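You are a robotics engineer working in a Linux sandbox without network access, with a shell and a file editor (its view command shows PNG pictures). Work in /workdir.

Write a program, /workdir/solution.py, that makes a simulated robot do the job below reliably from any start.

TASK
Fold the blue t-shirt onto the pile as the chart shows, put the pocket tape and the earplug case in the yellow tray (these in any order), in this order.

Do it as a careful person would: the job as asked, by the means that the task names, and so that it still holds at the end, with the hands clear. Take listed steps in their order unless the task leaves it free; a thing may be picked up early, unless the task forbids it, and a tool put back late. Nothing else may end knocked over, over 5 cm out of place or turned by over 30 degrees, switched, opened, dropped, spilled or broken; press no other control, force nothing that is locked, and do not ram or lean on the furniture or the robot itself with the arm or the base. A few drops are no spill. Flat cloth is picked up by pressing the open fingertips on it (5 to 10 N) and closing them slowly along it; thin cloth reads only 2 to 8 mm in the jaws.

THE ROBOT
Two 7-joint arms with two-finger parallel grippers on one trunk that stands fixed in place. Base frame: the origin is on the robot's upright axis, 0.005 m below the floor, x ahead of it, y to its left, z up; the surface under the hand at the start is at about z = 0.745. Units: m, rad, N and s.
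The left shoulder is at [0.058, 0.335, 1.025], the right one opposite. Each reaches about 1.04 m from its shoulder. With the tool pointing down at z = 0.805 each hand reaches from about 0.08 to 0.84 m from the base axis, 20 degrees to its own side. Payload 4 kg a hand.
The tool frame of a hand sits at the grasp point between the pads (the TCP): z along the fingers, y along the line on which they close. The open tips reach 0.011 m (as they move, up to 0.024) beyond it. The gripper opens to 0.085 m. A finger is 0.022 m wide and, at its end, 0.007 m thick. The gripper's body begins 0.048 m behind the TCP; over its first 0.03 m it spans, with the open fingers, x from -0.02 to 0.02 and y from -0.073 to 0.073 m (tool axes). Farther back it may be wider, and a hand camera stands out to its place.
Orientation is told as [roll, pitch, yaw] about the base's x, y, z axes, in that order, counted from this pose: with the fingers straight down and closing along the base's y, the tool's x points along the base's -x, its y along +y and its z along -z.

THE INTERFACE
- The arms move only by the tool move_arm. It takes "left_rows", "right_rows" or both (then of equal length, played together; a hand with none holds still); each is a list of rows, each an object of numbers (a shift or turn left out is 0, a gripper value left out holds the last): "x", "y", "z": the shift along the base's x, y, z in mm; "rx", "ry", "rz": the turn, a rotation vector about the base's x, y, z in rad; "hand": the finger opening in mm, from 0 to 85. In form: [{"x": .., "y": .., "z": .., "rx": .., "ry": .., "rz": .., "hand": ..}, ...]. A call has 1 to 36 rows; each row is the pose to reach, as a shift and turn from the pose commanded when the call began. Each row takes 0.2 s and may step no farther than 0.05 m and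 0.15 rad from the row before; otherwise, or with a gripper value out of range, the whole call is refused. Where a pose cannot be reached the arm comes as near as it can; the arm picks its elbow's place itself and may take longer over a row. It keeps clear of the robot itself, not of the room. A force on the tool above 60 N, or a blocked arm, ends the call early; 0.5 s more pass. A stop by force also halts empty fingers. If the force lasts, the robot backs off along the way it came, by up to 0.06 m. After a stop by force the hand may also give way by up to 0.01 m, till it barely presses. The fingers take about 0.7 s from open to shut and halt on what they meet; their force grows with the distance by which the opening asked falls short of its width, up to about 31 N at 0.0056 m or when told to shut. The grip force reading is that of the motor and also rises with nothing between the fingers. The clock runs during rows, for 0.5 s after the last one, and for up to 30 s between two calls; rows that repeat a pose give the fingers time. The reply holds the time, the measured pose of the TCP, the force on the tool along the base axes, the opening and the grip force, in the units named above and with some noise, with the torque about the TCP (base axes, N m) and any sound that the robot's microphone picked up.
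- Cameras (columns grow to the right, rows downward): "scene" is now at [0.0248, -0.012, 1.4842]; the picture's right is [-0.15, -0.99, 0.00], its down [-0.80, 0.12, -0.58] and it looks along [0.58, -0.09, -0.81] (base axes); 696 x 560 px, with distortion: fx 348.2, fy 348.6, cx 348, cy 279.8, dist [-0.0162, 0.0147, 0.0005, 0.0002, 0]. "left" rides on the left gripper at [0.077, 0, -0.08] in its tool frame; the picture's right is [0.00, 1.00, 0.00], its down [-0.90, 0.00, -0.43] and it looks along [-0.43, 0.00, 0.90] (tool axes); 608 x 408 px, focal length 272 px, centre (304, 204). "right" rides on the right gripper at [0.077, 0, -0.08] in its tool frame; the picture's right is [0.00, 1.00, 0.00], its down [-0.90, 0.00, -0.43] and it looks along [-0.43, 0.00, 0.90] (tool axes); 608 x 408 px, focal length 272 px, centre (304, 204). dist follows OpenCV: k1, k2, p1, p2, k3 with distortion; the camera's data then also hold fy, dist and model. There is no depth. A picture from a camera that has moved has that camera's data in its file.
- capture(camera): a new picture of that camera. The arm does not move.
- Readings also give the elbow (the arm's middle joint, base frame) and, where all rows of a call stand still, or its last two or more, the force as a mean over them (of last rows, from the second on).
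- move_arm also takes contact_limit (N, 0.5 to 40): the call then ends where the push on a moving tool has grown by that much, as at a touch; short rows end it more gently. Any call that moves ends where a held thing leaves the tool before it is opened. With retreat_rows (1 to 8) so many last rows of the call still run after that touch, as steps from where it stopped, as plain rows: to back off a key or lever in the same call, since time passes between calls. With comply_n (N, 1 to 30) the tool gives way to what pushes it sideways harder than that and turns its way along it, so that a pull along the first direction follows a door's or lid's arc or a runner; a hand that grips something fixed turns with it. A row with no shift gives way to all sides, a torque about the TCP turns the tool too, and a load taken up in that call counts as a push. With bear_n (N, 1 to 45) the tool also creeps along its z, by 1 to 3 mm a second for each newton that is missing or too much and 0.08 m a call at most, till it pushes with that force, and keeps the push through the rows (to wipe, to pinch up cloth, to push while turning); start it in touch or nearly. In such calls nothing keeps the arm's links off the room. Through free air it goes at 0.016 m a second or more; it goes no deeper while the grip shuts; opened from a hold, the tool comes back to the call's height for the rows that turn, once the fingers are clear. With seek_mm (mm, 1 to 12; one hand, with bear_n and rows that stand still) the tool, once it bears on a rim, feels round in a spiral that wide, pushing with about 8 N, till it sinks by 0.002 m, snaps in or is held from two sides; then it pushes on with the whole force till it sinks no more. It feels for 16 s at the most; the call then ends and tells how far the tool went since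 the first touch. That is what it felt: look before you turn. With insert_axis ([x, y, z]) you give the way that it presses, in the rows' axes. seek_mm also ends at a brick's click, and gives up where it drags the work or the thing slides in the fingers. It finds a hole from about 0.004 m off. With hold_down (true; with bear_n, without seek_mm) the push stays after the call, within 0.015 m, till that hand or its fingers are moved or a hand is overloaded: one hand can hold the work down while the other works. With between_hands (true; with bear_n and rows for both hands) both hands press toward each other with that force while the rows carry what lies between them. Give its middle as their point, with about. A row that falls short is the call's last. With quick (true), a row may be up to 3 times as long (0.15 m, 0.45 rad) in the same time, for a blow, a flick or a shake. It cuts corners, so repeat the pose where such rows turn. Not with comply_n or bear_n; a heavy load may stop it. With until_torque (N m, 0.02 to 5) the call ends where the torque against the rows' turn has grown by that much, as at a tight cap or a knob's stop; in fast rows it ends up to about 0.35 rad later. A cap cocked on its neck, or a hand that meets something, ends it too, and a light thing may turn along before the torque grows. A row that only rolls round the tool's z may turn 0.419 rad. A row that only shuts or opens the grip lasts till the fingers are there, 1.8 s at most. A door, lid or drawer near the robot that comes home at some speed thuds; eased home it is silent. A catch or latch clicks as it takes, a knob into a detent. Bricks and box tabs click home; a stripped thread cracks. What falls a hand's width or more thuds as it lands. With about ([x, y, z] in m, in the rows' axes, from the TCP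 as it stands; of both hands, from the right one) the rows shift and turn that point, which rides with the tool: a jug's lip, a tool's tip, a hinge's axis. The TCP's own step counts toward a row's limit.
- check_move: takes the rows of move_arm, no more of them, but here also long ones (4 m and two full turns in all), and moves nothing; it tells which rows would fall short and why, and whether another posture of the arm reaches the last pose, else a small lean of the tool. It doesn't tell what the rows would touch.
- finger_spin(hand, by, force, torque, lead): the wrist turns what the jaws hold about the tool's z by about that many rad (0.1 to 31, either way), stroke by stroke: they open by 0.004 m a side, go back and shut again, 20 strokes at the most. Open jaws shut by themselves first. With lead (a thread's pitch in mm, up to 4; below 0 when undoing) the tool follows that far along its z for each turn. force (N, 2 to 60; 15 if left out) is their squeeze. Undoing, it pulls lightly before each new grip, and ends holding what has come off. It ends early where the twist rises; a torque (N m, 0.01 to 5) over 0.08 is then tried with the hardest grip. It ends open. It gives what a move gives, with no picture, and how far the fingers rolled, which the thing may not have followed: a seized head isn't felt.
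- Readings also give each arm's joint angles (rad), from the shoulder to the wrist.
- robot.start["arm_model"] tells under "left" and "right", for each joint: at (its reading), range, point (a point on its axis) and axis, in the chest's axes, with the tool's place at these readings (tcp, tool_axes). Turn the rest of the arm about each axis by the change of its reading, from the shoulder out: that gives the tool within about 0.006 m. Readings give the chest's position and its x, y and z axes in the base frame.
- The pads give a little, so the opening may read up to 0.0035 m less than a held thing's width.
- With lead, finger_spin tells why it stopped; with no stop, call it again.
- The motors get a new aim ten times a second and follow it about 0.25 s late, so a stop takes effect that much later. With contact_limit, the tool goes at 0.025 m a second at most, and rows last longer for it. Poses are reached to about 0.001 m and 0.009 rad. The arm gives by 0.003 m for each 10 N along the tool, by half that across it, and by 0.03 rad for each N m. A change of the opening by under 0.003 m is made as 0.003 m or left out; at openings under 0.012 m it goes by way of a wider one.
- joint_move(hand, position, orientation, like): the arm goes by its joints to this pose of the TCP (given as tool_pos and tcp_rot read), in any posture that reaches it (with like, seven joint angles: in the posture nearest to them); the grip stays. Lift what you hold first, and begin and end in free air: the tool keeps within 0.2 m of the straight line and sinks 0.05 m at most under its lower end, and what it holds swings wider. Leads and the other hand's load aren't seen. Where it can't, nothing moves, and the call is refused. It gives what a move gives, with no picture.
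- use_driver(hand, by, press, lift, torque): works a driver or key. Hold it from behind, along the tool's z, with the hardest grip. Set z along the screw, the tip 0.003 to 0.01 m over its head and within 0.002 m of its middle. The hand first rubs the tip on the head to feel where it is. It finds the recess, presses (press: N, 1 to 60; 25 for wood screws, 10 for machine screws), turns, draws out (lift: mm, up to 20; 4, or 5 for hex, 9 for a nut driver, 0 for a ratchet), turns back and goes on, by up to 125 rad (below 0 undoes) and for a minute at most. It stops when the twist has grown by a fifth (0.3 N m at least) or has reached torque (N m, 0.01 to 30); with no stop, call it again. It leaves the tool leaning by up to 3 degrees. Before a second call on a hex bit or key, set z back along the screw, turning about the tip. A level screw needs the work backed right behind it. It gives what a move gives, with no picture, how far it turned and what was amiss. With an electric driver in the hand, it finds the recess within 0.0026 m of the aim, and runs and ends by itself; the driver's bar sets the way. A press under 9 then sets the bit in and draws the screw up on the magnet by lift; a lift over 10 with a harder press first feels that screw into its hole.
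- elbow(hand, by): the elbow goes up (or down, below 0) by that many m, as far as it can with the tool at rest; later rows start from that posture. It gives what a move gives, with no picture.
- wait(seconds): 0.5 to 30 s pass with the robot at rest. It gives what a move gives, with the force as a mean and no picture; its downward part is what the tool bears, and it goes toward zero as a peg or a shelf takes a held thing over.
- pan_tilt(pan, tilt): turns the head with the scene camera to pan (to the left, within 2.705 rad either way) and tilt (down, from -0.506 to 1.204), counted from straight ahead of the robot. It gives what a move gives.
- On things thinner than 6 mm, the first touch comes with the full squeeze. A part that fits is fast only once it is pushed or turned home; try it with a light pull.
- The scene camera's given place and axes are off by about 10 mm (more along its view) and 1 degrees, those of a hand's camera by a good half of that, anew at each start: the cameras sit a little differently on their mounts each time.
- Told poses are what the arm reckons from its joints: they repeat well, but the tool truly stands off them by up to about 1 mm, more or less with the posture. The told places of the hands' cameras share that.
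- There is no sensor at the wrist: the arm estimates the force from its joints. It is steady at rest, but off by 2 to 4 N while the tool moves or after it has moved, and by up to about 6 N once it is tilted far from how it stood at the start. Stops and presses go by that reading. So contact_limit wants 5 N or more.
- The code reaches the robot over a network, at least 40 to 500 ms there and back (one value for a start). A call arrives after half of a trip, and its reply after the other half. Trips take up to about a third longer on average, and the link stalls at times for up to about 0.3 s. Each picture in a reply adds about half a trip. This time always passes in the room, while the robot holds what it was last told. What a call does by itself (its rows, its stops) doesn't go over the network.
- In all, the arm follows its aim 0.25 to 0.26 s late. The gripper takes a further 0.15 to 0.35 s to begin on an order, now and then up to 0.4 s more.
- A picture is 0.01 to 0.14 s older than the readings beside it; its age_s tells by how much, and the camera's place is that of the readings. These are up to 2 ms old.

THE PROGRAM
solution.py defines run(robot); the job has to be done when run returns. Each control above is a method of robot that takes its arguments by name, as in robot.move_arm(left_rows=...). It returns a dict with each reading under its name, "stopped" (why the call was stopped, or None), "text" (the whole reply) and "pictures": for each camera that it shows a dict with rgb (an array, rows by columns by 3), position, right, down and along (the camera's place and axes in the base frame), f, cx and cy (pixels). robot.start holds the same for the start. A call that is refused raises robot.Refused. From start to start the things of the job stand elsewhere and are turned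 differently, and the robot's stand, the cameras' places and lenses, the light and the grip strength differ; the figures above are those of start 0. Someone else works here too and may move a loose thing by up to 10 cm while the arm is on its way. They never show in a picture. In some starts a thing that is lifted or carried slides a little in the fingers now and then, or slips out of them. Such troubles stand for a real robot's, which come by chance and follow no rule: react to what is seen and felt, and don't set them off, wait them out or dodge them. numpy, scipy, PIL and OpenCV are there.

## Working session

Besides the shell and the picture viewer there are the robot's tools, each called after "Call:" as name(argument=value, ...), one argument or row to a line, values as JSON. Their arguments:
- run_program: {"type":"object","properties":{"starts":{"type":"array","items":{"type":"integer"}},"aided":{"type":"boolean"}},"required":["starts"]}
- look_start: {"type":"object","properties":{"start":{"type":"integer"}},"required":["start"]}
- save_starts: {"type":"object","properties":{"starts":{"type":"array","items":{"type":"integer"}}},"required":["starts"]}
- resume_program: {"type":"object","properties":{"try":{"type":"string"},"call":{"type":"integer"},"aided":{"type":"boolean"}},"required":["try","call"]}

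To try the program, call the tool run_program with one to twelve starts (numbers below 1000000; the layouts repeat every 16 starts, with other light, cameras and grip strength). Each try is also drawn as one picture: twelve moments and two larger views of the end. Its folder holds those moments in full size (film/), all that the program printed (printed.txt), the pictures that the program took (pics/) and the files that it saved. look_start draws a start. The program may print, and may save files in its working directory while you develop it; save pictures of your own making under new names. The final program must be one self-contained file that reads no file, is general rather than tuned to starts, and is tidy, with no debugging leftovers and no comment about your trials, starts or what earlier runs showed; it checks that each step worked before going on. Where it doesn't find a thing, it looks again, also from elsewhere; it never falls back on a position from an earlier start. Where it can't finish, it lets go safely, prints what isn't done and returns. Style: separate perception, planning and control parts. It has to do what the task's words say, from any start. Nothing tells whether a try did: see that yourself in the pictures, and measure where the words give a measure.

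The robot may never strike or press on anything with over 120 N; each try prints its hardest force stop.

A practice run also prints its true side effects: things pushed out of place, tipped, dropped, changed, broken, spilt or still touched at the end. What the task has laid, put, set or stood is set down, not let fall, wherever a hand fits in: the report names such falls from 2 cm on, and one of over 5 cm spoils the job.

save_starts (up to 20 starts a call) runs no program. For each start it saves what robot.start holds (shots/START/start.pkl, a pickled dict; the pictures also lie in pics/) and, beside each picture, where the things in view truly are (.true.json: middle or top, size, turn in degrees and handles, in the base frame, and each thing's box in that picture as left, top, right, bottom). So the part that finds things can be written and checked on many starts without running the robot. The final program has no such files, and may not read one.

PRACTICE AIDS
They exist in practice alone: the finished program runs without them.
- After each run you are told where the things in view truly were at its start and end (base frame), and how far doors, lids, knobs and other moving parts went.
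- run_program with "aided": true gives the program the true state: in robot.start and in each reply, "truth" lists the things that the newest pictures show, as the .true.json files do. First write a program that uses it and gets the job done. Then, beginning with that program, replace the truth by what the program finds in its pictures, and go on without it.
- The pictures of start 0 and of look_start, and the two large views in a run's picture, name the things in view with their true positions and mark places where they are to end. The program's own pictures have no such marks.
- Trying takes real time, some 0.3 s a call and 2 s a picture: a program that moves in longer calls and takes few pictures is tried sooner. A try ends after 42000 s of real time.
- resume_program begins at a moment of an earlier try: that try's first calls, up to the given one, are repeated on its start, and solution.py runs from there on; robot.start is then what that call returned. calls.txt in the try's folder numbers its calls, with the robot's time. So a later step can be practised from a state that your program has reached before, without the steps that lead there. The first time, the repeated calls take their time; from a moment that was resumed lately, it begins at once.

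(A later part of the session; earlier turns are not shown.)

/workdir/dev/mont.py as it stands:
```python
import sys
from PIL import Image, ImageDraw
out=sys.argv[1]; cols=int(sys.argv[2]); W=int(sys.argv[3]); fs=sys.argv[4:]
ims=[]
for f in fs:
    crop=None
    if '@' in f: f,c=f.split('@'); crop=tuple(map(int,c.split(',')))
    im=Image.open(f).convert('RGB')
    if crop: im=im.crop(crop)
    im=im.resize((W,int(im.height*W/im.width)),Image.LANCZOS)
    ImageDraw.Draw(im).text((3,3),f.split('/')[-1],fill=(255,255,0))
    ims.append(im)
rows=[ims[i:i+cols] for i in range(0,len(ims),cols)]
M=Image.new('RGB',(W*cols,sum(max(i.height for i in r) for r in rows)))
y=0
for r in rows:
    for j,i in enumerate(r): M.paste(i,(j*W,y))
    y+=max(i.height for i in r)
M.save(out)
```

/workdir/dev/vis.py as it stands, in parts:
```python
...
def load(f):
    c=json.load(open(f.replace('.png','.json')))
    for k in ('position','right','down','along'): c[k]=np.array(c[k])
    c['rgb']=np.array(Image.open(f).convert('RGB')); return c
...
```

```bash
cd /workdir && r=runs/011_start0 && ls $r/state* && python3 dev/mont.py /tmp/a.png 4 480 $(ls $r/v*_s5_*.jpg) $(ls $r/v*_s6_*.jpg) && sed -n '/STEP 5/,$p' $r/log.txt | grep -v "capture\|true pocket\|true ear\|true yel\|true folding\|ground" | cut -c1-300 | head -120
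```

```text
runs/011_start0/state1_call22.pkl
runs/011_start0/state2_call65.pkl
runs/011_start0/state3_call77.pkl
runs/011_start0/state4_call84.pkl
runs/011_start0/state5_call96.pkl
runs/011_start0/state6_call104.pkl
runs/011_start0/state7_call128.pkl
runs/011_start0/state8_call139.pkl
runs/011_start0/state9_call170.pkl
=== STEP 5 centre_strip
97 move_arm t=204.6 real=736 {'left_rows': 14}
      l [0.5021, 0.2357, 0.8584] F [-0.3, -0.2, 1.7] w 0.0604 g 0.0 q [-0.5  0.9 -1.2  1.7  0.9  1.2  0.6]
98 move_arm t=206.2 real=742 {'left_rows': 4}
      l [0.5028, 0.2365, 0.7694] F [0.3, 0.3, 0.1] w 0.0604 g 0.1 q [-0.4  1.  -1.   1.8  1.1  1.   0.4]
99 move_arm t=207.6 real=753 {'left_rows': 3, 'bear_n': 5}
      l [0.5028, 0.2365, 0.7656] F [0.6, 0.2, 2.5] w 0.0604 g 0.2 q [-0.4  1.  -1.   1.8  1.1  1.   0.4]
100 move_arm t=209.4 real=774 {'left_rows': 6, 'bear_n': 5}
      l [0.5037, 0.344, 0.7652] F [-0.4, -1.3, 5.6] w 0.0608 g 1.6 q [-0.6  1.  -1.   1.8  1.1  1.   0.7]
101 move_arm t=213.4 real=784 {'left_rows': 16, 'right_rows': 16}
      l [0.4497, 0.2453, 1.1043] F [0.8, -0.6, 0.5] w 0.0852 g 0.2 q [-0.9  0.1 -1.3  1.7  0.2  1.2 -0.4]
      r [0.4132, -0.1551, 1.1058] F [1.0, 0.9, 0.2] w 0.0852 g 0.0 q [-1.6 -0.1 -2.   1.7  0.1  1.2 -0.5]
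102 joint_move t=216.6 real=787 {'hand': 'right'}
      r [0.4141, -0.1548, 1.106] F [-0.7, 0.8, 0.7] w 0.0852 g 0.1 q [-0.7  0.4 -1.6  1.7  0.6  1.3 -1.1]
  seen shirt: middle [0.503 0.038] dir 90.6 L 0.691 W 0.269 neckoff 0.007
  seen pile: middle [ 0.567 -0.756] dir 3.9 L 0.351 W 0.270 neckoff -0.003
  true blue t-shirt {'centre': [0.503, 0.057, 0.752], 'corners': [[0.626, 0.364, 0.749], [0.369, 0.355, 0.756], [0.368, -0.312, 0.751], [0.641, -0.305, 0.751]], 'top_z': 0.781, 'own_corners': [[0.544, -0.301, 0.761], [0.462, -0.306, 0.756], [0.579, 0.236, 0.752], [0.461, 0.21, 0.775]], 'lies_open': 
  true folded t-shirtTrue {'centre': [0.569, -0.753, 0.774], 'yaw': -86.0, 'tilt': 0, 'foot_top_z': [0.765, 0.784]}
  true folded t-shirtFalse {'centre': [0.585, -0.756, 0.754], 'yaw': -89.0, 'tilt': 0, 'foot_top_z': [0.742, 0.767]}
=== STEP 6 fold_hem_up
105 move_arm t=220.4 real=790 {'right_rows': 9}
      r [0.6194, -0.303, 0.8591] F [-0.4, 0.5, 0.6] w 0.0852 g 0.1 q [-0.6  1.1 -1.2  1.3  0.9  1.3 -0.6]
106 move_arm t=222.2 real=791 {'right_rows': 2}
      r [0.6188, -0.3041, 0.8323] F [-1.5, 1.0, 0.4] w 0.0852 g 0.1 q [-0.6  1.1 -1.2  1.4  0.9  1.2 -0.6]
107 move_arm t=226.7 real=794 {'left_rows': 15}
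      l [0.3805, -0.3099, 0.8591] F [0.6, -0.7, 1.9] w 0.0852 g 0.0 q [ 1.1  1.3 -0.8  0.4  0.9  1.6 -0.7]
108 move_arm t=227.9 real=796 {'left_rows': 2}
      l [0.3795, -0.3117, 0.8331] F [1.2, 1.0, 2.3] w 0.0852 g 0.1 q [ 1.1  1.3 -0.8  0.4  0.9  1.5 -0.8]
111 move_arm t=230.5 real=812 {'left_rows': 4, 'right_rows': 4}
      l [0.3796, -0.3118, 0.773] F [0.7, 1.0, 0.7] w 0.0316 g 0.0 q [ 1.1  1.4 -0.8  0.5  1.   1.5 -0.8]
      r [0.6212, -0.302, 0.773] F [-0.6, 0.4, 1.6] w 0.032 g 0.1 q [-0.5  1.2 -1.1  1.4  1.   1.1 -0.6]
112 move_arm t=231.8 real=828 {'left_rows': 3, 'right_rows': 3, 'bear_n': 7}
      l [0.3804, -0.3125, 0.7719] F [-2.6, 0.9, 7.2] w 0.032 g 0.7 q [ 1.1  1.4 -0.8  0.4  1.   1.5 -0.8]
      r [0.6215, -0.3013, 0.7714] F [0.3, -0.3, 5.9] w 0.032 g 0.4 q [-0.5  1.2 -1.1  1.4  1.   1.1 -0.6]
113 move_arm t=238.9 real=942 {'left_rows': 8, 'right_rows': 8, 'bear_n': 7}
      l [0.3879, -0.3033, 0.7724] F [1.4, -0.7, 6.4] w 0.0036 g 5.2 q [ 1.   1.4 -0.8  0.5  1.   1.5 -0.8]
      r [0.622, -0.2898, 0.772] F [-0.1, -0.9, 6.8] w 0.0044 g 9.0 q [-0.5  1.2 -1.1  1.4  1.   1.1 -0.6]
116 move_arm t=243.5 real=1004 {'left_rows': 16, 'right_rows': 16}
      l [0.3859, 0.0198, 1.0931] F [1.2, 0.8, 0.6] w 0.0036 g 3.8 q [ 0.3  0.5 -1.   1.3  0.5  1.6 -1.2]
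      r [0.6163, 0.0199, 1.0821] F [-0.1, 1.0, -0.8] w 0.004 g 7.9 q [ 0.4  1.  -1.   0.4  0.8  1.8 -0.7]
120 move_arm t=248.8 real=1063 {'left_rows': 16, 'right_rows': 16}
      l [0.3835, 0.3402, 0.7904] F [-0.3, 0.9, 1.2] w 0.0036 g 4.1 q [-0.3  0.5 -0.5  2.3  0.9  0.4 -1.5]
      r [0.6093, 0.3221, 0.7921] F [-1.5, -0.1, -0.4] w 0.004 g 7.6 q [ 0.7  1.4 -0.9  0.4  1.   1.  -1.1]
124 move_arm t=251.6 real=1094 {'left_rows': 7, 'right_rows': 7}
      l [0.3623, 0.3705, 0.8347] F [2.0, -0.4, 0.2] w 0.0196 g 0.1 q [-0.6  0.4 -0.7  2.3  0.7  0.5 -1.2]
      r [0.6075, 0.3573, 0.8388] F [-0.9, -0.7, -1.4] w 0.02 g 0.1 q [ 0.8  1.4 -1.   0.4  1.1  1.  -1.1]
125 move_arm t=256.0 real=1096 {'left_rows': 14, 'right_rows': 14}
      l [0.4495, 0.3025, 1.1057] F [-0.3, -0.1, 1.6] w 0.0848 g 0.0 q [-1.   0.  -1.1  1.7  0.   1.1 -0.1]
      r [0.4141, -0.0968, 1.1055] F [0.4, 0.6, 0.2] w 0.0852 g 0.1 q [-0.3  0.3 -1.4  1.6  0.6  1.4 -1.1]
126 joint_move t=258.3 real=1097 {'hand': 'left'}
      l [0.4502, 0.3032, 1.1061] F [1.5, 1.4, 1.5] w 0.0848 g 0.0 q [-1.2  0.4 -1.8  1.7  0.5  1.2 -0.6]
  seen shirt: middle [0.506 0.212] dir 91.3 L 0.346 W 0.282 neckoff 0.003
  seen pile: middle [ 0.567 -0.756] dir 3.9 L 0.351 W 0.270 neckoff -0.003
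  true blue t-shirt {'centre': [0.504, 0.195, 0.757], 'corners': [[0.627, 0.364, 0.749], [0.365, 0.355, 0.766], [0.377, 0.036, 0.769], [0.639, 0.042, 0.754]], 'top_z': 0.784, 'own_corners': [[0.577, 0.344, 0.753], [0.405, 0.337, 0.753], [0.579, 0.242, 0.751], [0.466, 0.22, 0.771]], 'lies_open': 0.27
  true folded t-shirtTrue {'centre': [0.569, -0.753, 0.774], 'yaw': -86.0, 'tilt': 0, 'foot_top_z': [0.765, 0.784]}
  true folded t-shirtFalse {'centre': [0.585, -0.756, 0.754], 'yaw': -89.0, 'tilt': 0, 'foot_top_z': [0.742, 0.767]}
=== STEP 7 draw_pile_near
129 move_arm t=263.3 real=1101 {'right_rows': 16}
      r [0.4272, -0.7566, 1.1208] F [2.1, 1.1, 1.2] w 0.0852 g 0.1 q [-1.6  1.  -1.9  1.1  1.   1.7  0.3]
130 joint_move t=267.2 real=1103 {'hand': 'right'}
      r [0.4266, -0.7561, 1.1215] F [1.8, 0.3, 0.1] w 0.0852 g 0.1 q [-1.5  0.6 -0.9  1.1  0.2  1.4  0.7]
132 move_arm t=271.2 real=1106 {'right_rows': 14}
      r [0.5613, -0.6858, 0.8584] F [-1.3, -0.6, -0.8] w 0.0852 g 0.1 q [-0.7  0.9 -0.3  1.1  0.3  1.2 -1. ]
133 move_arm t=272.4 real=1107 {'right_rows': 3}
      r [0.5614, -0.6867, 0.7988] F [-0.2, -0.1, 1.1] w 0.0852 g 0.0 q [-0.8  1.  -0.3  1.1  0.3  1.1 -1. ]
134 move_arm t=273.6 real=1108 {'right_rows': 3, 'bear_n': 5}
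      r [0.5616, -0.6866, 0.7932] F [-1.7, -0.4, 2.9] w 0.0852 g 0.1 q [-0.8  1.  -0.3  1.1  0.3  1.1 -1. ]
135 move_arm t=281.5 real=1119 {'right_rows': 36, 'bear_n': 5}
      r [0.5147, -0.1502, 0.7923] F [0.1, -2.9, 3.9] w 0.0852 g 0.2 q [ 0.3  0.7 -0.1  1.7  0.1  0.7 -2. ]
136 move_arm t=282.8 real=1121 {'right_rows': 3, 'bear_n': 5}
      r [0.5108, -0.1031, 0.7923] F [-0.7, -2.4, 3.2] w 0.0852 g 0.4 q [ 0.4  0.8 -0.1  1.6  0.1  0.8 -2. ]
137 move_arm t=286.4 real=1124 {'right_rows': 15}
      r [0.3767, -0.1729, 1.1201] F [1.8, 1.9, -0.3] w 0.0852 g 0.2 q [ 0.3 -0.1 -0.3  1.8  0.2  1.1 -0.7]
138 joint_move t=291.7 real=1127 {'hand': 'right'}
      r [0.3771, -0.1731, 1.1212] F [1.6, 0.0, 0.5] w 0.0852 g 0.2 q [-1.   0.4 -2.1  1.8  0.7  1.4 -1.2]
  seen shirt: middle [0.506 0.212] dir 91.3 L 0.346 W 0.282 neckoff 0.003
  seen pile: middle [ 0.511 -0.197] dir -0.5 L 0.351 W 0.270 neckoff -0.003
  true blue t-shirt {'centre': [0.504, 0.195, 0.757], 'corners': [[0.627, 0.364, 0.749], [0.365, 0.355, 0.766], [0.377, 0.036, 0.769], [0.639, 0.042, 0.754]], 'top_z': 0.784, 'own_corners': [[0.577, 0.344, 0.753], [0.405, 0.337, 0.753], [0.579, 0.242, 0.751], [0.466, 0.22, 0.771]], 'lies_open': 0.27
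  true folded t-shirtTrue {'centre': [0.513, -0.194, 0.774], 'yaw': -90.0, 'tilt': 0, 'foot_top_z': [0.765, 0.784]}
  true folded t-shirtFalse {'centre': [0.531, -0.203, 0.754], 'yaw': -93.0, 'tilt': 0, 'foot_top_z': [0.742, 0.767]}
=== STEP 8 turn_onto_pile
140 move_arm t=295.6 real=1130 {'right_rows': 10, 'left_rows': 10}
      l [0.6233, 0.0487, 0.8597] F [0.3, 1.5, -0.9] w 0.0848 g 0.0 q [ 0.3  1.2 -0.8  0.8  0.9  1.6 -0.9]
      r [0.3946, 0.0449, 0.8586] F [-0.8, -1.1, 1.4] w 0.0852 g 0.0 q [ 0.1  0.9 -1.1  1.8  0.8  0.8 -1.4]
141 move_arm t=297.6 real=1131 {'right_rows': 2, 'left_rows': 2}
      l [0.6221, 0.0465, 0.8322] F [0.5, 0.4, -0.2] w 0.0848 g 0.0 q [ 0.3  1.2 -0.8  0.8  0.9  1.6 -0.9]
      r [0.3953, 0.0455, 0.834] F [-1.5, -0.4, 0.4] w 0.0852 g 0.1 q [ 0.1  0.9 -1.   1.8  0.9  0.8 -1.5]
144 move_arm t=299.9 real=1147 {'right_rows': 4, 'left_rows': 4}
      l [0.6216, 0.0471, 0.7754] F [-0.2, 0.0, -0.7] w 0.0424 g 0.4 q [ 0.3  1.3 -0.8  0.8  1.   1.5 -1. ]
      r [0.382, 0.0441, 0.7745] F [0.6, 0.2, 1.1] w 0.0424 g 0.6 q [ 0.2  1.  -0.9  1.9  1.   0.6 -1.6]
145 move_arm t=301.2 real=1163 {'right_rows': 3, 'left_rows': 3, 'bear_n': 7}
      l [0.6212, 0.047, 0.7725] F [-1.2, 0.7, 7.4] w 0.0428 g 0.9 q [ 0.3  1.3 -0.8  0.8  1.   1.5 -1. ]
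      r [0.3821, 0.0445, 0.7728] F [-0.8, -1.6, 6.7] w 0.0428 g 1.7 q [ 0.2  1.  -0.9  1.9  1.   0.6 -1.6]
146 move_arm t=303.7 real=1202 {'right_rows': 8, 'left_rows': 8, 'bear_n': 7}
      l [0.6221, 0.06, 0.7751] F [0.2, 2.3, 8.1] w 0.0076 g 27.0 q [ 0.3  1.2 -0.8  0.9  1.   1.5 -1. ]
      r [0.3834, 0.0586, 0.7752] F [0.9, 0.2, 6.8] w 0.0072 g 24.4 q [ 0.2  1.  -0.9  1.8  1.   0.6 -1.6]
149 move_arm t=307.2 real=1254 {'left_rows': 12, 'right_rows': 12}
      l [0.5972, 0.1634, 1.1304] F [0.7, -0.4, -0.6] w 0.0068 g 24.7 q [-0.5  0.6 -1.3  1.2  0.4  1.3 -1.1]
      r [0.3953, 0.0333, 1.1321] F [1.4, 0.4, 0.5] w 0.0068 g 22.5 q [ 0.8  0.7 -0.7  0.8  0.8  2.  -0.6]
153 move_arm t=313.5 real=1324 {'left_rows': 16, 'right_rows': 16}
      l [0.6897, -0.0866, 1.0777] F [1.7, 0.7, 2.2] w 0.0068 g 23.7 q [ 1.5  0.9  1.1  1.5  0.6  0.2 -3.1]
      r [0.687, -0.325, 1.0776] F [1.9, 2.2, -1.8] w 0.0064 g 21.9 q [-0.6  0.5 -0.8  2.1  2.7  0.7 -1. ]
157 move_arm t=316.5 real=1359 {'left_rows': 8, 'right_rows': 8}
      l [0.5096, -0.0847, 0.9993] F [1.6, -0.1, 0.9] w 0.0068 g 23.8 q [ 1.7  0.7  1.   1.7  0.4  0.4 -2.9]
      r [0.5078, -0.3238, 1.0002] F [2.9, 2.6, -1.2] w 0.0064 g 22.1 q [-0.8  0.1 -0.9  2.4  2.7  0.3 -1.1]
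161 move_arm t=321.7 real=1444 {'left_rows': 9, 'right_rows': 9}
      l [0.3654, -0.0844, 0.8249] F [2.5, -1.2, 1.9] w 0.0064 g 23.3 q [ 1.4  0.7  0.5  1.7 -0.1  0.6 -2.5]
      r [0.3645, -0.3222, 0.8253] F [0.1, 0.1, 2.8] w 0.0064 g 21.6 q [-0.4  0.4 -0.5  2.4  0.9  0.3  0.6]
165 move_arm t=325.6 real=1525 {'right_rows': 9, 'left_rows': 9}
      l [0.3237, -0.0829, 0.8714] F [0.4, -0.6, 0.4] w 0.0276 g 0.1 q [ 1.2  0.6  0.3  1.6 -0.2  0.9 -2.4]
      r [0.3216, -0.3217, 0.871] F [-1.6, -0.5, -0.2] w 0.0284 g 0.1 q [-0.7  0.3 -0.9  2.3  0.4  0.7  1.1]
166 move_arm t=329.8 real=1528 {'left_rows': 16}
      l [0.39, 0.5299, 1.0685] F [1.3, 1.3, 1.5] w 0.0852 g 0.0 q [-0.8  0.2 -0.3  1.6  0.1  1.4  0.5]
167 joint_move t=333.1 real=1531 {'hand': 'left'}
      l [0.3905, 0.5298, 1.0687] F [-0.3, 0.8, -0.7] w 0.0852 g 0.0 q [-1.4  0.4 -1.3  1.6  0.4  1.5  0.1]
168 move_arm t=336.6 real=1534 {'right_rows': 14}
      r [0.371, -0.1967, 1.1207] F [-0.1, 3.4, 0.4] w 0.0852 g 0.1 q [-1.1 -0.6 -0.9  1.8 -0.5  1.3  0.3]
169 joint_move t=341.6 real=1537 {'hand': 'right'}
      r [0.3714, -0.1978, 1.1209] F [-0.2, 0.1, -1.4] w 0.0852 g 0.2 q [-1.2  0.4 -2.2  1.8  0.7  1.4 -1.1]
  seen shirt: middle [0.506 0.212] dir 91.3 L 0.346 W 0.282 neckoff 0.003
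```

View /tmp/a.png

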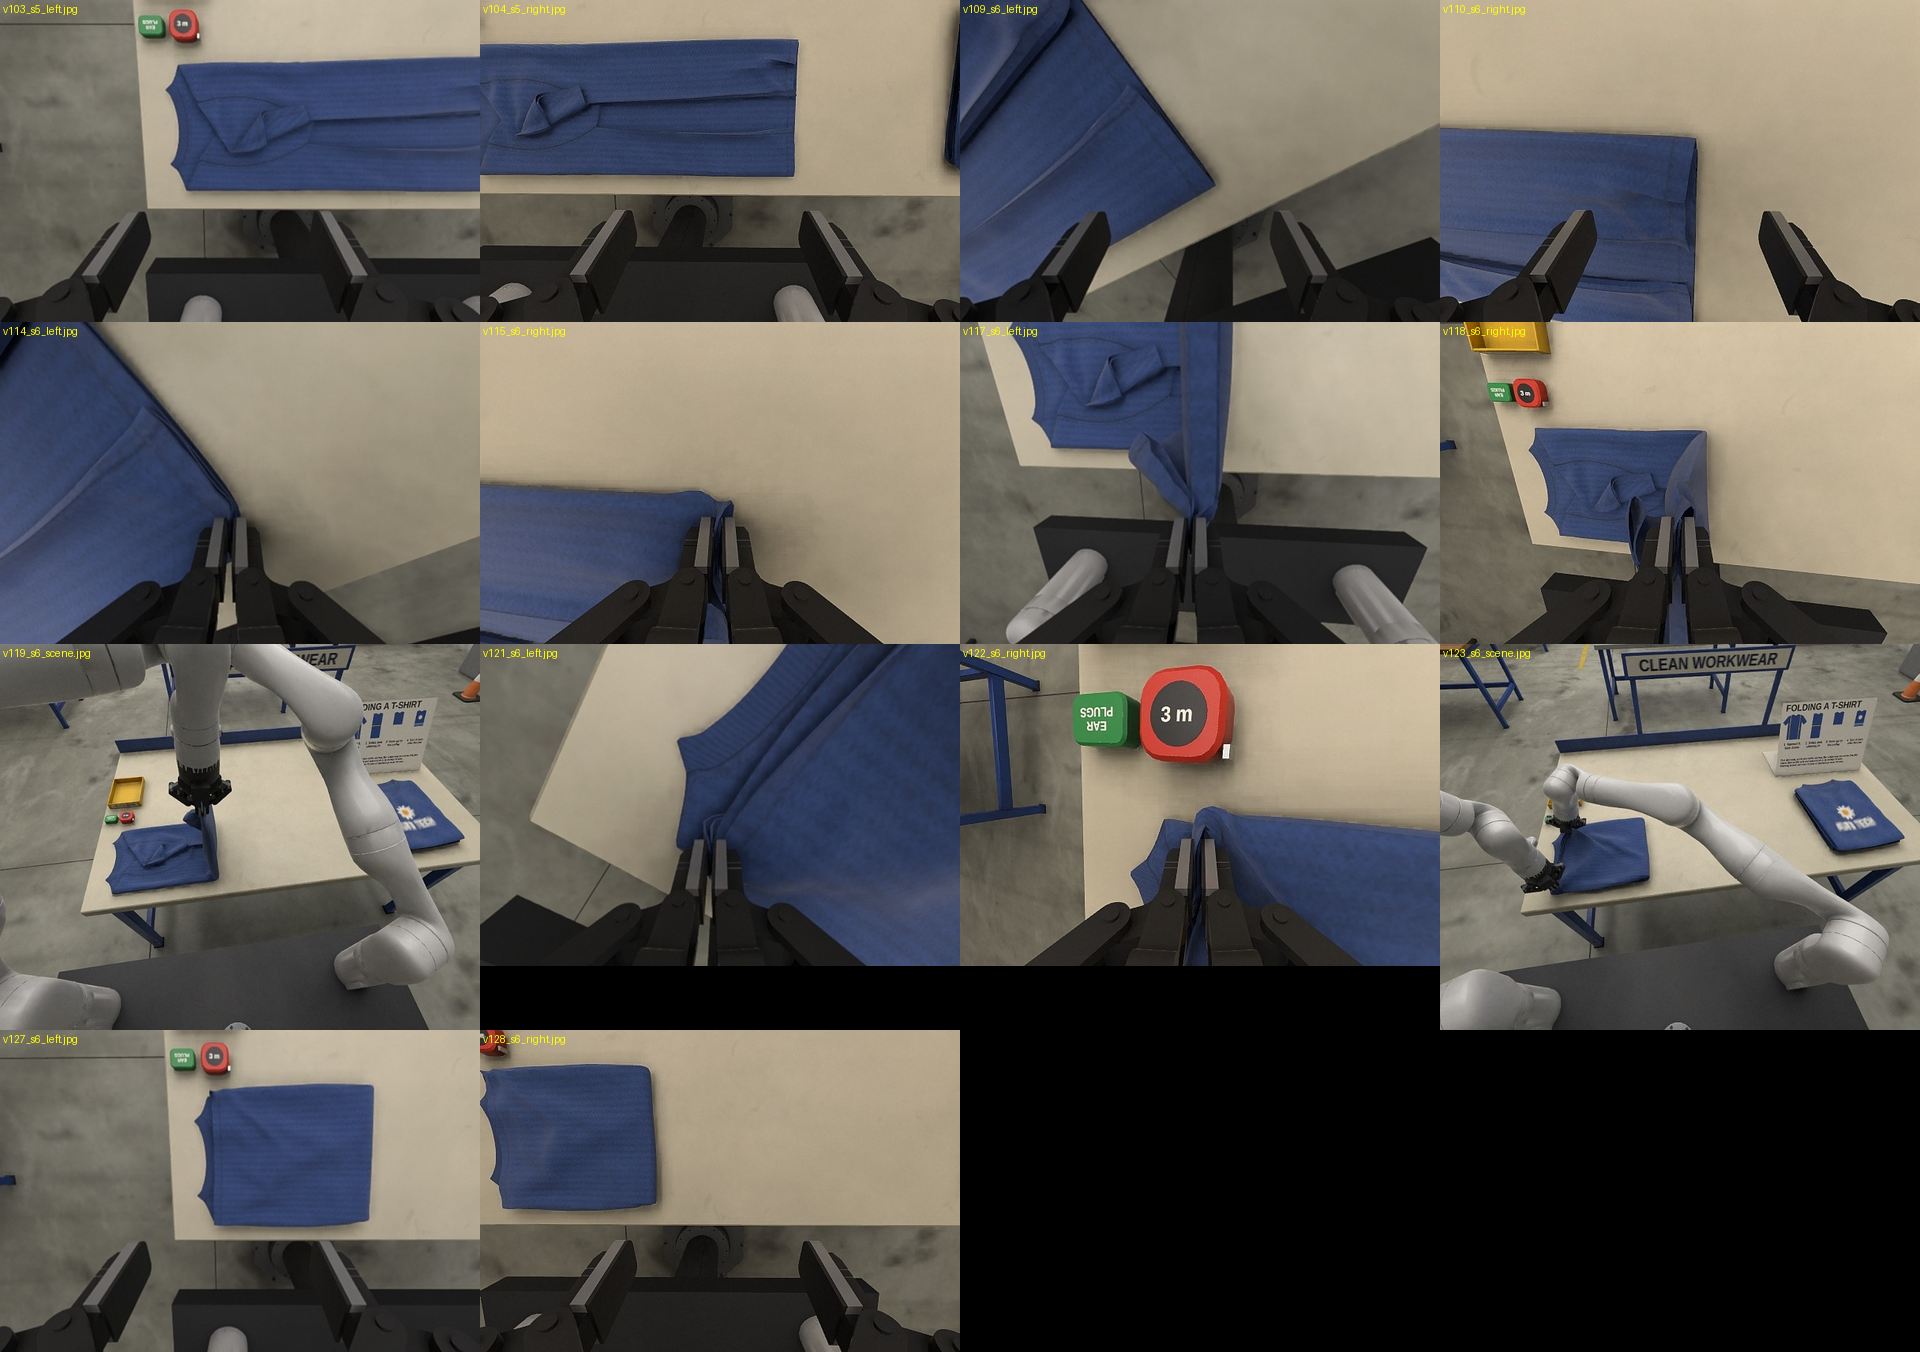

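```bash
cd /workdir && r=runs/011_start0 && python3 dev/mont.py /tmp/a.png 4 480 $r/v152*jpg $r/v156*jpg $r/v160*jpg $r/v164*jpg $r/v159*jpg $r/v163*jpg $r/v170*jpg $(ls $r/v*_s9_*.jpg | tail -1) && sed -n '/^170 capture/,$p' $r/log.txt | grep -v "capture\|true pocket\|true ear\|true yel\|true folding\|ground\|^    [~ a-z]\|File" | cut -c1-420; sed -n '/STEP 9/,/Traceback/p' $r/log.txt | cut -c1-250
```

```text
  seen shirt: middle [0.506 0.212] dir 91.3 L 0.346 W 0.282 neckoff 0.003
  seen pile: middle [ 0.511 -0.197] dir -0.5 L 0.351 W 0.270 neckoff -0.003
  true blue t-shirt {'centre': [0.506, -0.204, 0.794], 'corners': [[0.343, -0.066, 0.799], [0.332, -0.324, 0.804], [0.649, -0.374, 0.781], [0.653, -0.04, 0.792]], 'top_z': 0.82, 'own_corners': [[0.663, -0.115, 0.791], [0.658, -0.329, 0.788], [0.596, -0.189, 0.803], [0.565, -0.205, 0.789]], 'lies_open': 0.31, 'neck': [0.684, -0.22, 0.786]}
  true folded t-shirtTrue {'centre': [0.513, -0.194, 0.774], 'yaw': -90.0, 'tilt': 0, 'foot_top_z': [0.765, 0.784]}
  true folded t-shirtFalse {'centre': [0.531, -0.203, 0.754], 'yaw': -93.0, 'tilt': 0, 'foot_top_z': [0.742, 0.767]}
=== STEP 9 push_pile_back
171 move_arm t=345.5 real=1541 {'right_rows': 14}
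REFUSED joint_move it found no way there; nothing moved
REFUSED joint_move it found no way there; nothing moved
172 move_arm t=347.4 real=1543 {'right_rows': 4}
173 move_arm t=354.1 real=1681 {'right_rows': 30}
Traceback (most recent call last):
sol.Unfinished: a move fell short (out of reach)

  seen shirt: middle [0.506 0.212] dir 91.3 L 0.346 W 0.282 neckoff 0.003
  seen pile: middle [ 0.511 -0.197] dir -0.5 L 0.351 W 0.270 neckoff -0.003
  true blue t-shirt {'centre': [0.56, -0.775, 0.794], 'corners': [[0.396, -0.638, 0.799], [0.387, -0.896, 0.803], [0.704, -0.943, 0.779], [0.706, -0.609, 0.792]], 'top_z': 0.82, 'own_corners': [[0.716, -0.684, 0.791], [0.712, -0.899, 0.788], [0.649, -0.759, 0.802], [0.619, -0.776, 0.789]], 'lies_open': 0.31, 'neck': [0.738, -0.789, 0.786]}
  true folded t-shirtTrue {'centre': [0.568, -0.763, 0.775], 'yaw': -91.0, 'tilt': 0, 'foot_top_z': [0.765, 0.784]}
  true folded t-shirtFalse {'centre': [0.588, -0.741, 0.754], 'yaw': -92.0, 'tilt': 0, 'foot_top_z': [0.742, 0.767]}
=== STEP 9 push_pile_back
171 move_arm t=345.5 real=1541 {'right_rows': 14}
      r [0.4938, -0.0183, 0.8841] F [0.4, 1.3, 1.6] w 0.0852 g 0.1 q [-2.  -1.2 -2.   1.  -0.5  1.6 -1.9]
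REFUSED joint_move it found no way there; nothing moved
REFUSED joint_move it found no way there; nothing moved
172 move_arm t=347.4 real=1543 {'right_rows': 4}
      r [0.4941, -0.0201, 0.7645] F [0.3, 0.1, -0.4] w 0.0852 g 0.0 q [-2.  -1.3 -2.1  1.1 -0.6  1.4 -1.9]
173 move_arm t=354.1 real=1681 {'right_rows': 30}
      r [0.5546, -0.6082, 0.775] F [-0.4, 10.9, 20.6] w 0.088 g 1.8 q [-2.9 -1.1 -2.2  1.6 -0.6  0.6 -0.8]
Traceback (most recent call last):
```

View /tmp/a.png

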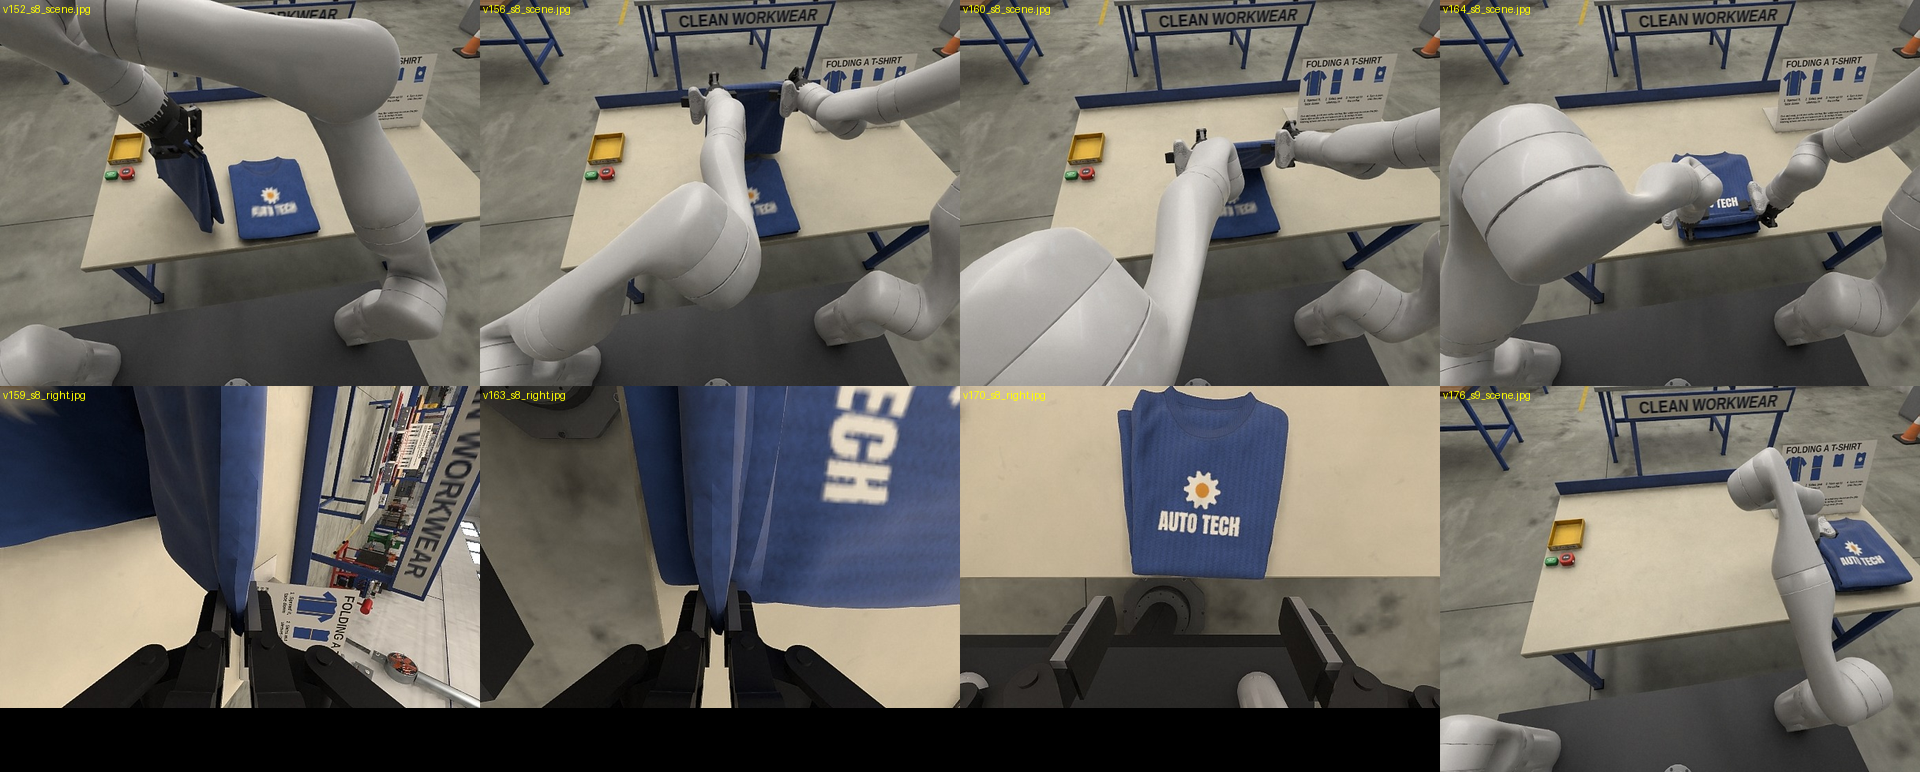

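```bash
cd /workdir && for s in 0 5 12; do echo "-- $s"; sed -n '/STEP 4/,/true blue/p' runs/011_start$s/log.txt | grep -A100 "'left_rows': 3, 'right_rows': 3, 'bear" | grep -v "capture\|ground\|^    [~ a-z]*\^\|File\|seen pile" | cut -c1-200 | head -14; done; python3 dev/mont.py /tmp/a.png 3 600 $(ls runs/011_start5/v*_s4_*.jpg | tail -3) $(ls runs/011_start12/v*_s4_*.jpg | tail -3) runs/011_start0/v076*jpg runs/011_start0/v095*jpg $(ls runs/011_start5/v*_s3_left.jpg)
```

```text
-- 0
90 move_arm t=182.0 real=525 {'left_rows': 3, 'right_rows': 3, 'bear_n': 7}
      l [0.8281, 0.1588, 0.7728] F [-0.5, 2.4, 5.4] w 0.0316 g 0.1 q [-0.1  1.5 -1.1  0.4  0.8  1.2  0.6]
      r [0.7591, -0.3943, 0.7712] F [-1.8, -1.2, 6.3] w 0.032 g 0.4 q [-0.3  1.4 -1.1  0.4  0.9  1.5  1.1]
91 move_arm t=189.0 real=625 {'left_rows': 8, 'right_rows': 8, 'bear_n': 7}
      l [0.8181, 0.1483, 0.7727] F [0.3, 1.4, 6.9] w 0.0028 g 3.5 q [-0.1  1.4 -1.1  0.5  0.8  1.2  0.5]
      r [0.7462, -0.387, 0.7712] F [0.3, 0.0, 7.0] w 0.0016 g 30.8 q [-0.4  1.4 -1.1  0.5  0.9  1.5  1. ]
92 move_arm t=192.9 real=696 {'left_rows': 16, 'right_rows': 16}
      l [0.4635, 0.1446, 0.7824] F [1.3, -0.7, 3.0] w 0.0012 g 31.0 q [-0.4  1.3 -1.3  1.7  1.   1.2  1.2]
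      r [0.5419, -0.3874, 0.7778] F [0.7, -1.0, 0.9] w 0.0012 g 31.0 q [-0.8  1.2 -1.2  1.6  1.   1.2  1.4]
93 move_arm t=195.9 real=728 {'left_rows': 8, 'right_rows': 8}
      l [0.4342, 0.1672, 0.8311] F [-0.1, 0.4, 0.5] w 0.0164 g 0.0 q [-0.5  1.2 -1.4  1.8  0.9  1.2  1.2]
      r [0.5085, -0.4034, 0.8281] F [-0.4, -1.5, 0.6] w 0.0164 g 0.1 q [-0.9  1.1 -1.3  1.7  1.   1.3  1.4]
94 move_arm t=200.5 real=732 {'left_rows': 20, 'right_rows': 20}
      l [0.4586, 0.1367, 1.106] F [0.3, -0.4, 1.4] w 0.0852 g 0.0 q [-0.3  0.3 -1.1  1.6  0.5  1.3 -0.9]
-- 5
99 move_arm t=195.3 real=475 {'left_rows': 3, 'right_rows': 3, 'bear_n': 7}
      l [0.8258, 0.0944, 0.7651] F [-3.1, 2.4, 6.1] w 0.0325 g 0.3 q [ 0.   1.5 -1.1  0.4  0.9  1.2  0.4]
      r [0.7549, -0.4697, 0.764] F [0.1, -1.5, 5.3] w 0.0319 g 0.0 q [-0.4  1.4 -0.9  0.4  0.8  1.5  1. ]
100 move_arm t=197.7 real=510 {'left_rows': 8, 'right_rows': 8, 'bear_n': 7}
      l [0.8172, 0.0825, 0.7657] F [1.2, 1.9, 7.9] w 0.0015 g 25.3 q [ 0.   1.5 -1.1  0.5  0.9  1.1  0.4]
      r [0.7448, -0.4601, 0.7639] F [0.4, -1.6, 6.8] w 0.0012 g 25.8 q [-0.4  1.4 -0.9  0.5  0.7  1.4  0.9]
101 move_arm t=201.5 real=560 {'left_rows': 16, 'right_rows': 16} stopped in row 16 (right hand): the held thing left the tool; the commanded pose is now the measured one
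      l [0.4635, 0.0803, 0.7794] F [-0.4, -1.2, 0.5] w 0.0015 g 25.9 q [-0.3  1.3 -1.4  1.6  1.   1.2  1.2]
      r [0.5372, -0.4569, 0.7729] F [-0.1, -0.1, 0.3] w 0.0 g 21.0 q [-0.9  1.2 -1.1  1.5  1.   1.2  1.8]
Traceback (most recent call last):
-- 12
88 move_arm t=167.9 real=444 {'left_rows': 3, 'right_rows': 3, 'bear_n': 7}
      l [0.8391, 0.0864, 0.772] F [-1.8, 1.6, 5.5] w 0.0326 g 1.0 q [ 0.1  1.5 -1.1  0.4  0.9  1.2  0.3]
      r [0.7507, -0.4828, 0.7714] F [-1.5, -0.3, 6.4] w 0.0326 g 0.3 q [-0.4  1.4 -0.9  0.4  0.8  1.5  0.9]
89 move_arm t=170.6 real=486 {'left_rows': 8, 'right_rows': 8, 'bear_n': 7}
      l [0.8317, 0.0727, 0.7722] F [2.8, 1.0, 7.7] w 0.002 g 23.3 q [ 0.1  1.5 -1.1  0.4  0.9  1.1  0.3]
      r [0.7408, -0.473, 0.7716] F [0.4, -0.6, 7.1] w 0.0014 g 22.3 q [-0.5  1.4 -0.9  0.5  0.8  1.4  0.9]
90 move_arm t=174.5 real=543 {'left_rows': 16, 'right_rows': 16} stopped in row 16 (right hand): the held thing left the tool; the commanded pose is now the measured one
      l [0.5152, 0.0865, 0.7777] F [-0.3, -0.3, 1.6] w 0.002 g 22.9 q [-0.2  1.4 -1.4  1.3  1.   1.4  1.6]
      r [0.5515, -0.4602, 0.7753] F [0.4, 1.3, 2.1] w 0.0 g 18.9 q [-0.8  1.2 -1.1  1.5  1.   1.2  1.8]
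Traceback (most recent call last):
```

View /tmp/a.png

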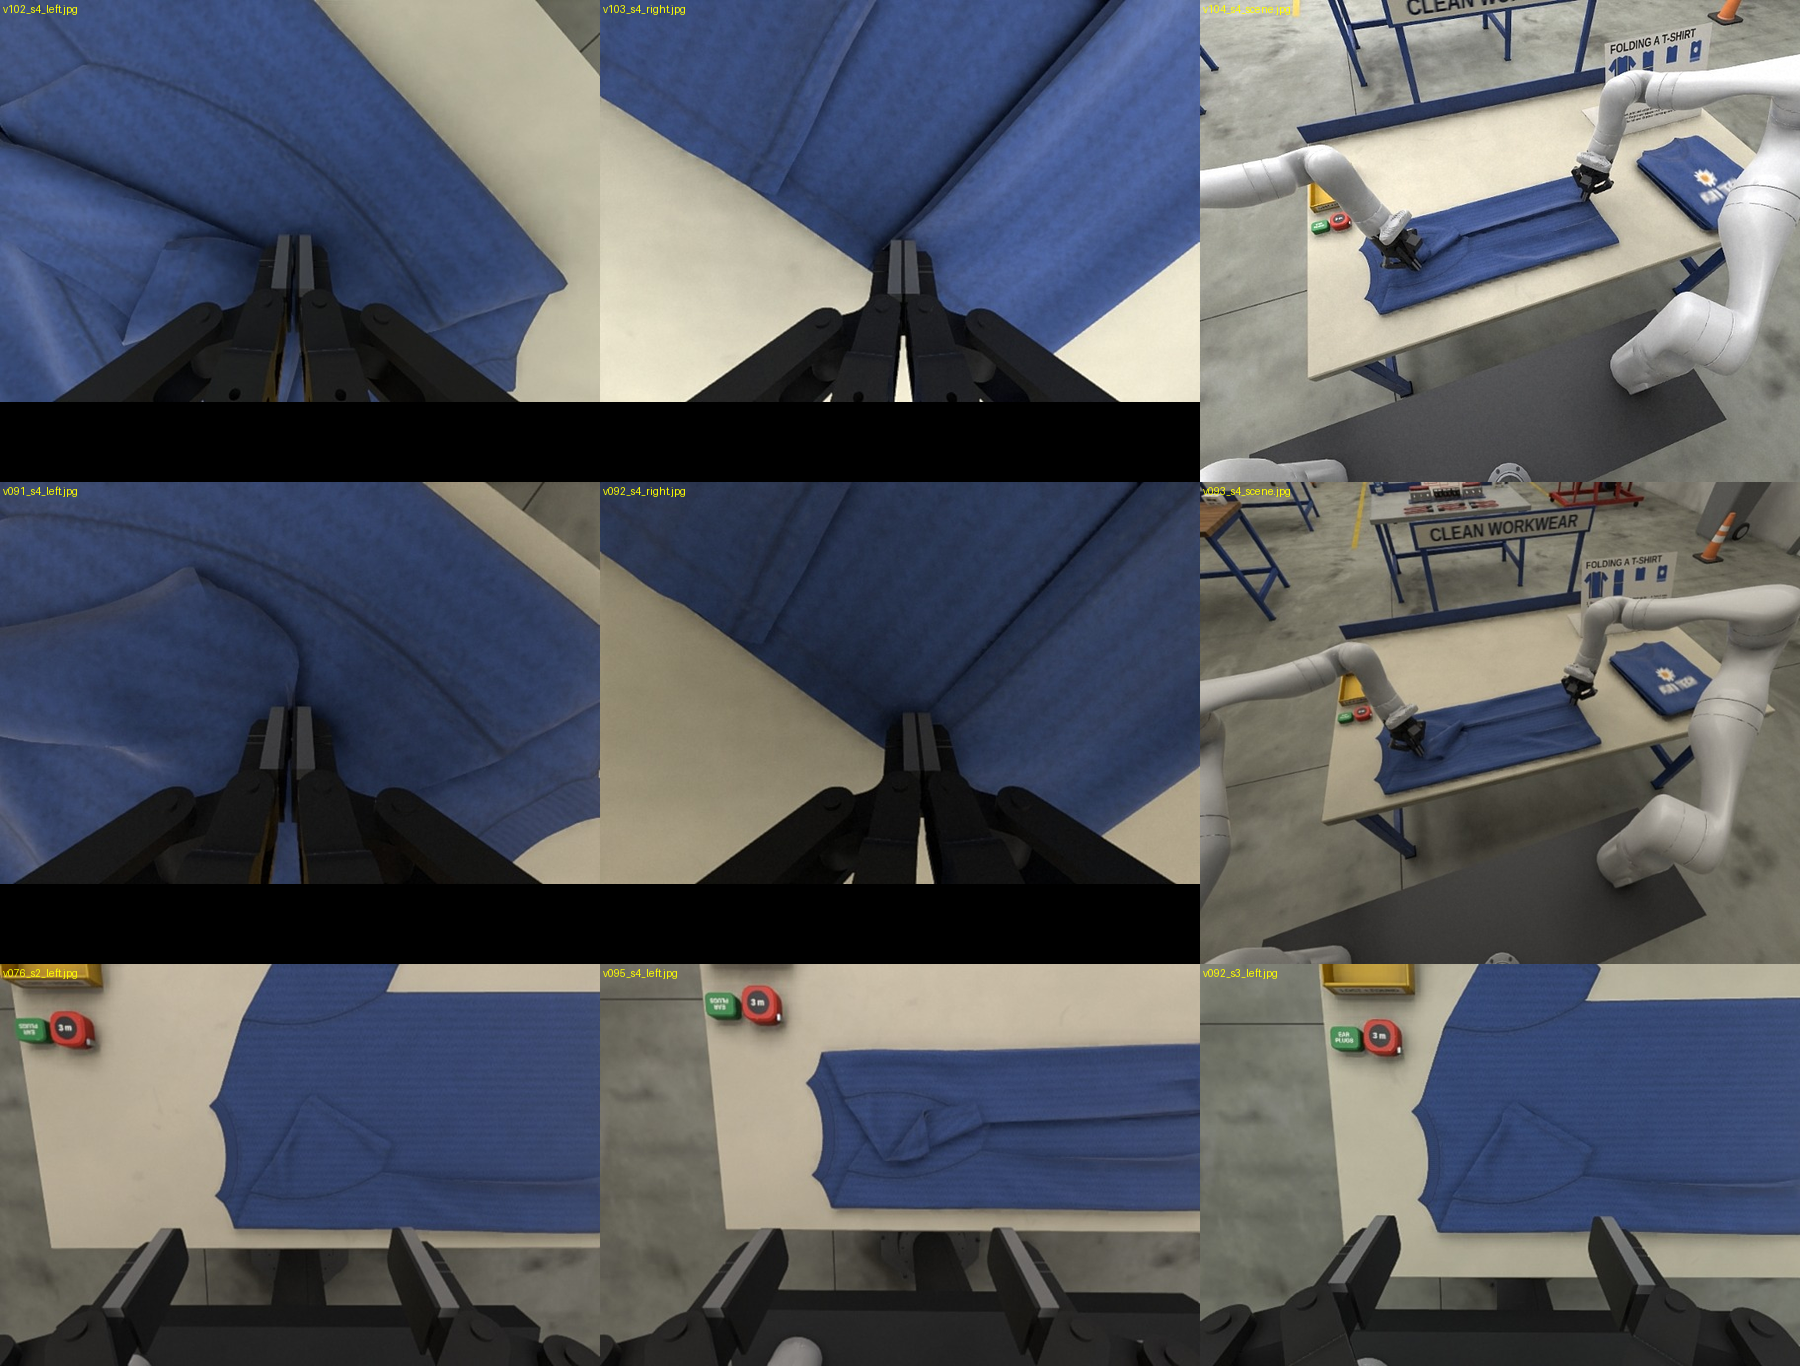

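```bash
cd /workdir && r=runs/011_start0 && python3 dev/mont.py /tmp/a.png 3 560 $(ls $r/v152*jpg)@190,150,400,360 $(ls $r/v150*jpg)@100,0,508,408 $(ls $r/v170*jpg)@160,0,460,300; python3 - <<'EOF'
import json,glob
for i in (0,1,2,5,12,20):
    print([ (t['size'],t['yaw']) for t in json.load(open(glob.glob(f'/workdir/shots/{i}/pics/*scene.true.json')[0]))['things'] if t['name'].startswith('folded')])
EOF
for s in 0 5 12; do grep -o "STEP.*\|'top_z': [0-9.]*" runs/011_start$s/log.txt | tr '\n' ' '; echo; done
```

```text
[]
[]
[]
[]
[]
[]
STEP 0 survey 'top_z': 0.752 STEP 1 make_room 'top_z': 0.752 STEP 2 fold_near_side 'top_z': 0.766 STEP 3 centre_shirt 'top_z': 0.766 STEP 4 fold_far_side 'top_z': 0.781 STEP 5 centre_strip 'top_z': 0.781 STEP 6 fold_hem_up 'top_z': 0.784 STEP 7 draw_pile_near 'top_z': 0.784 STEP 8 turn_onto_pile 'top_z': 0.82 STEP 9 push_pile_back 'top_z': 0.82 
STEP 0 survey 'top_z': 0.744 STEP 1 make_room 'top_z': 0.744 STEP 2 fold_near_side 'top_z': 0.759 STEP 3 centre_shirt 'top_z': 0.759 STEP 4 fold_far_side 'top_z': 0.776 
STEP 0 survey 'top_z': 0.752 STEP 1 make_room 'top_z': 0.752 STEP 2 fold_near_side 'top_z': 0.766 STEP 3 centre_shirt 'top_z': 0.767 STEP 4 fold_far_side 'top_z': 0.787 
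```

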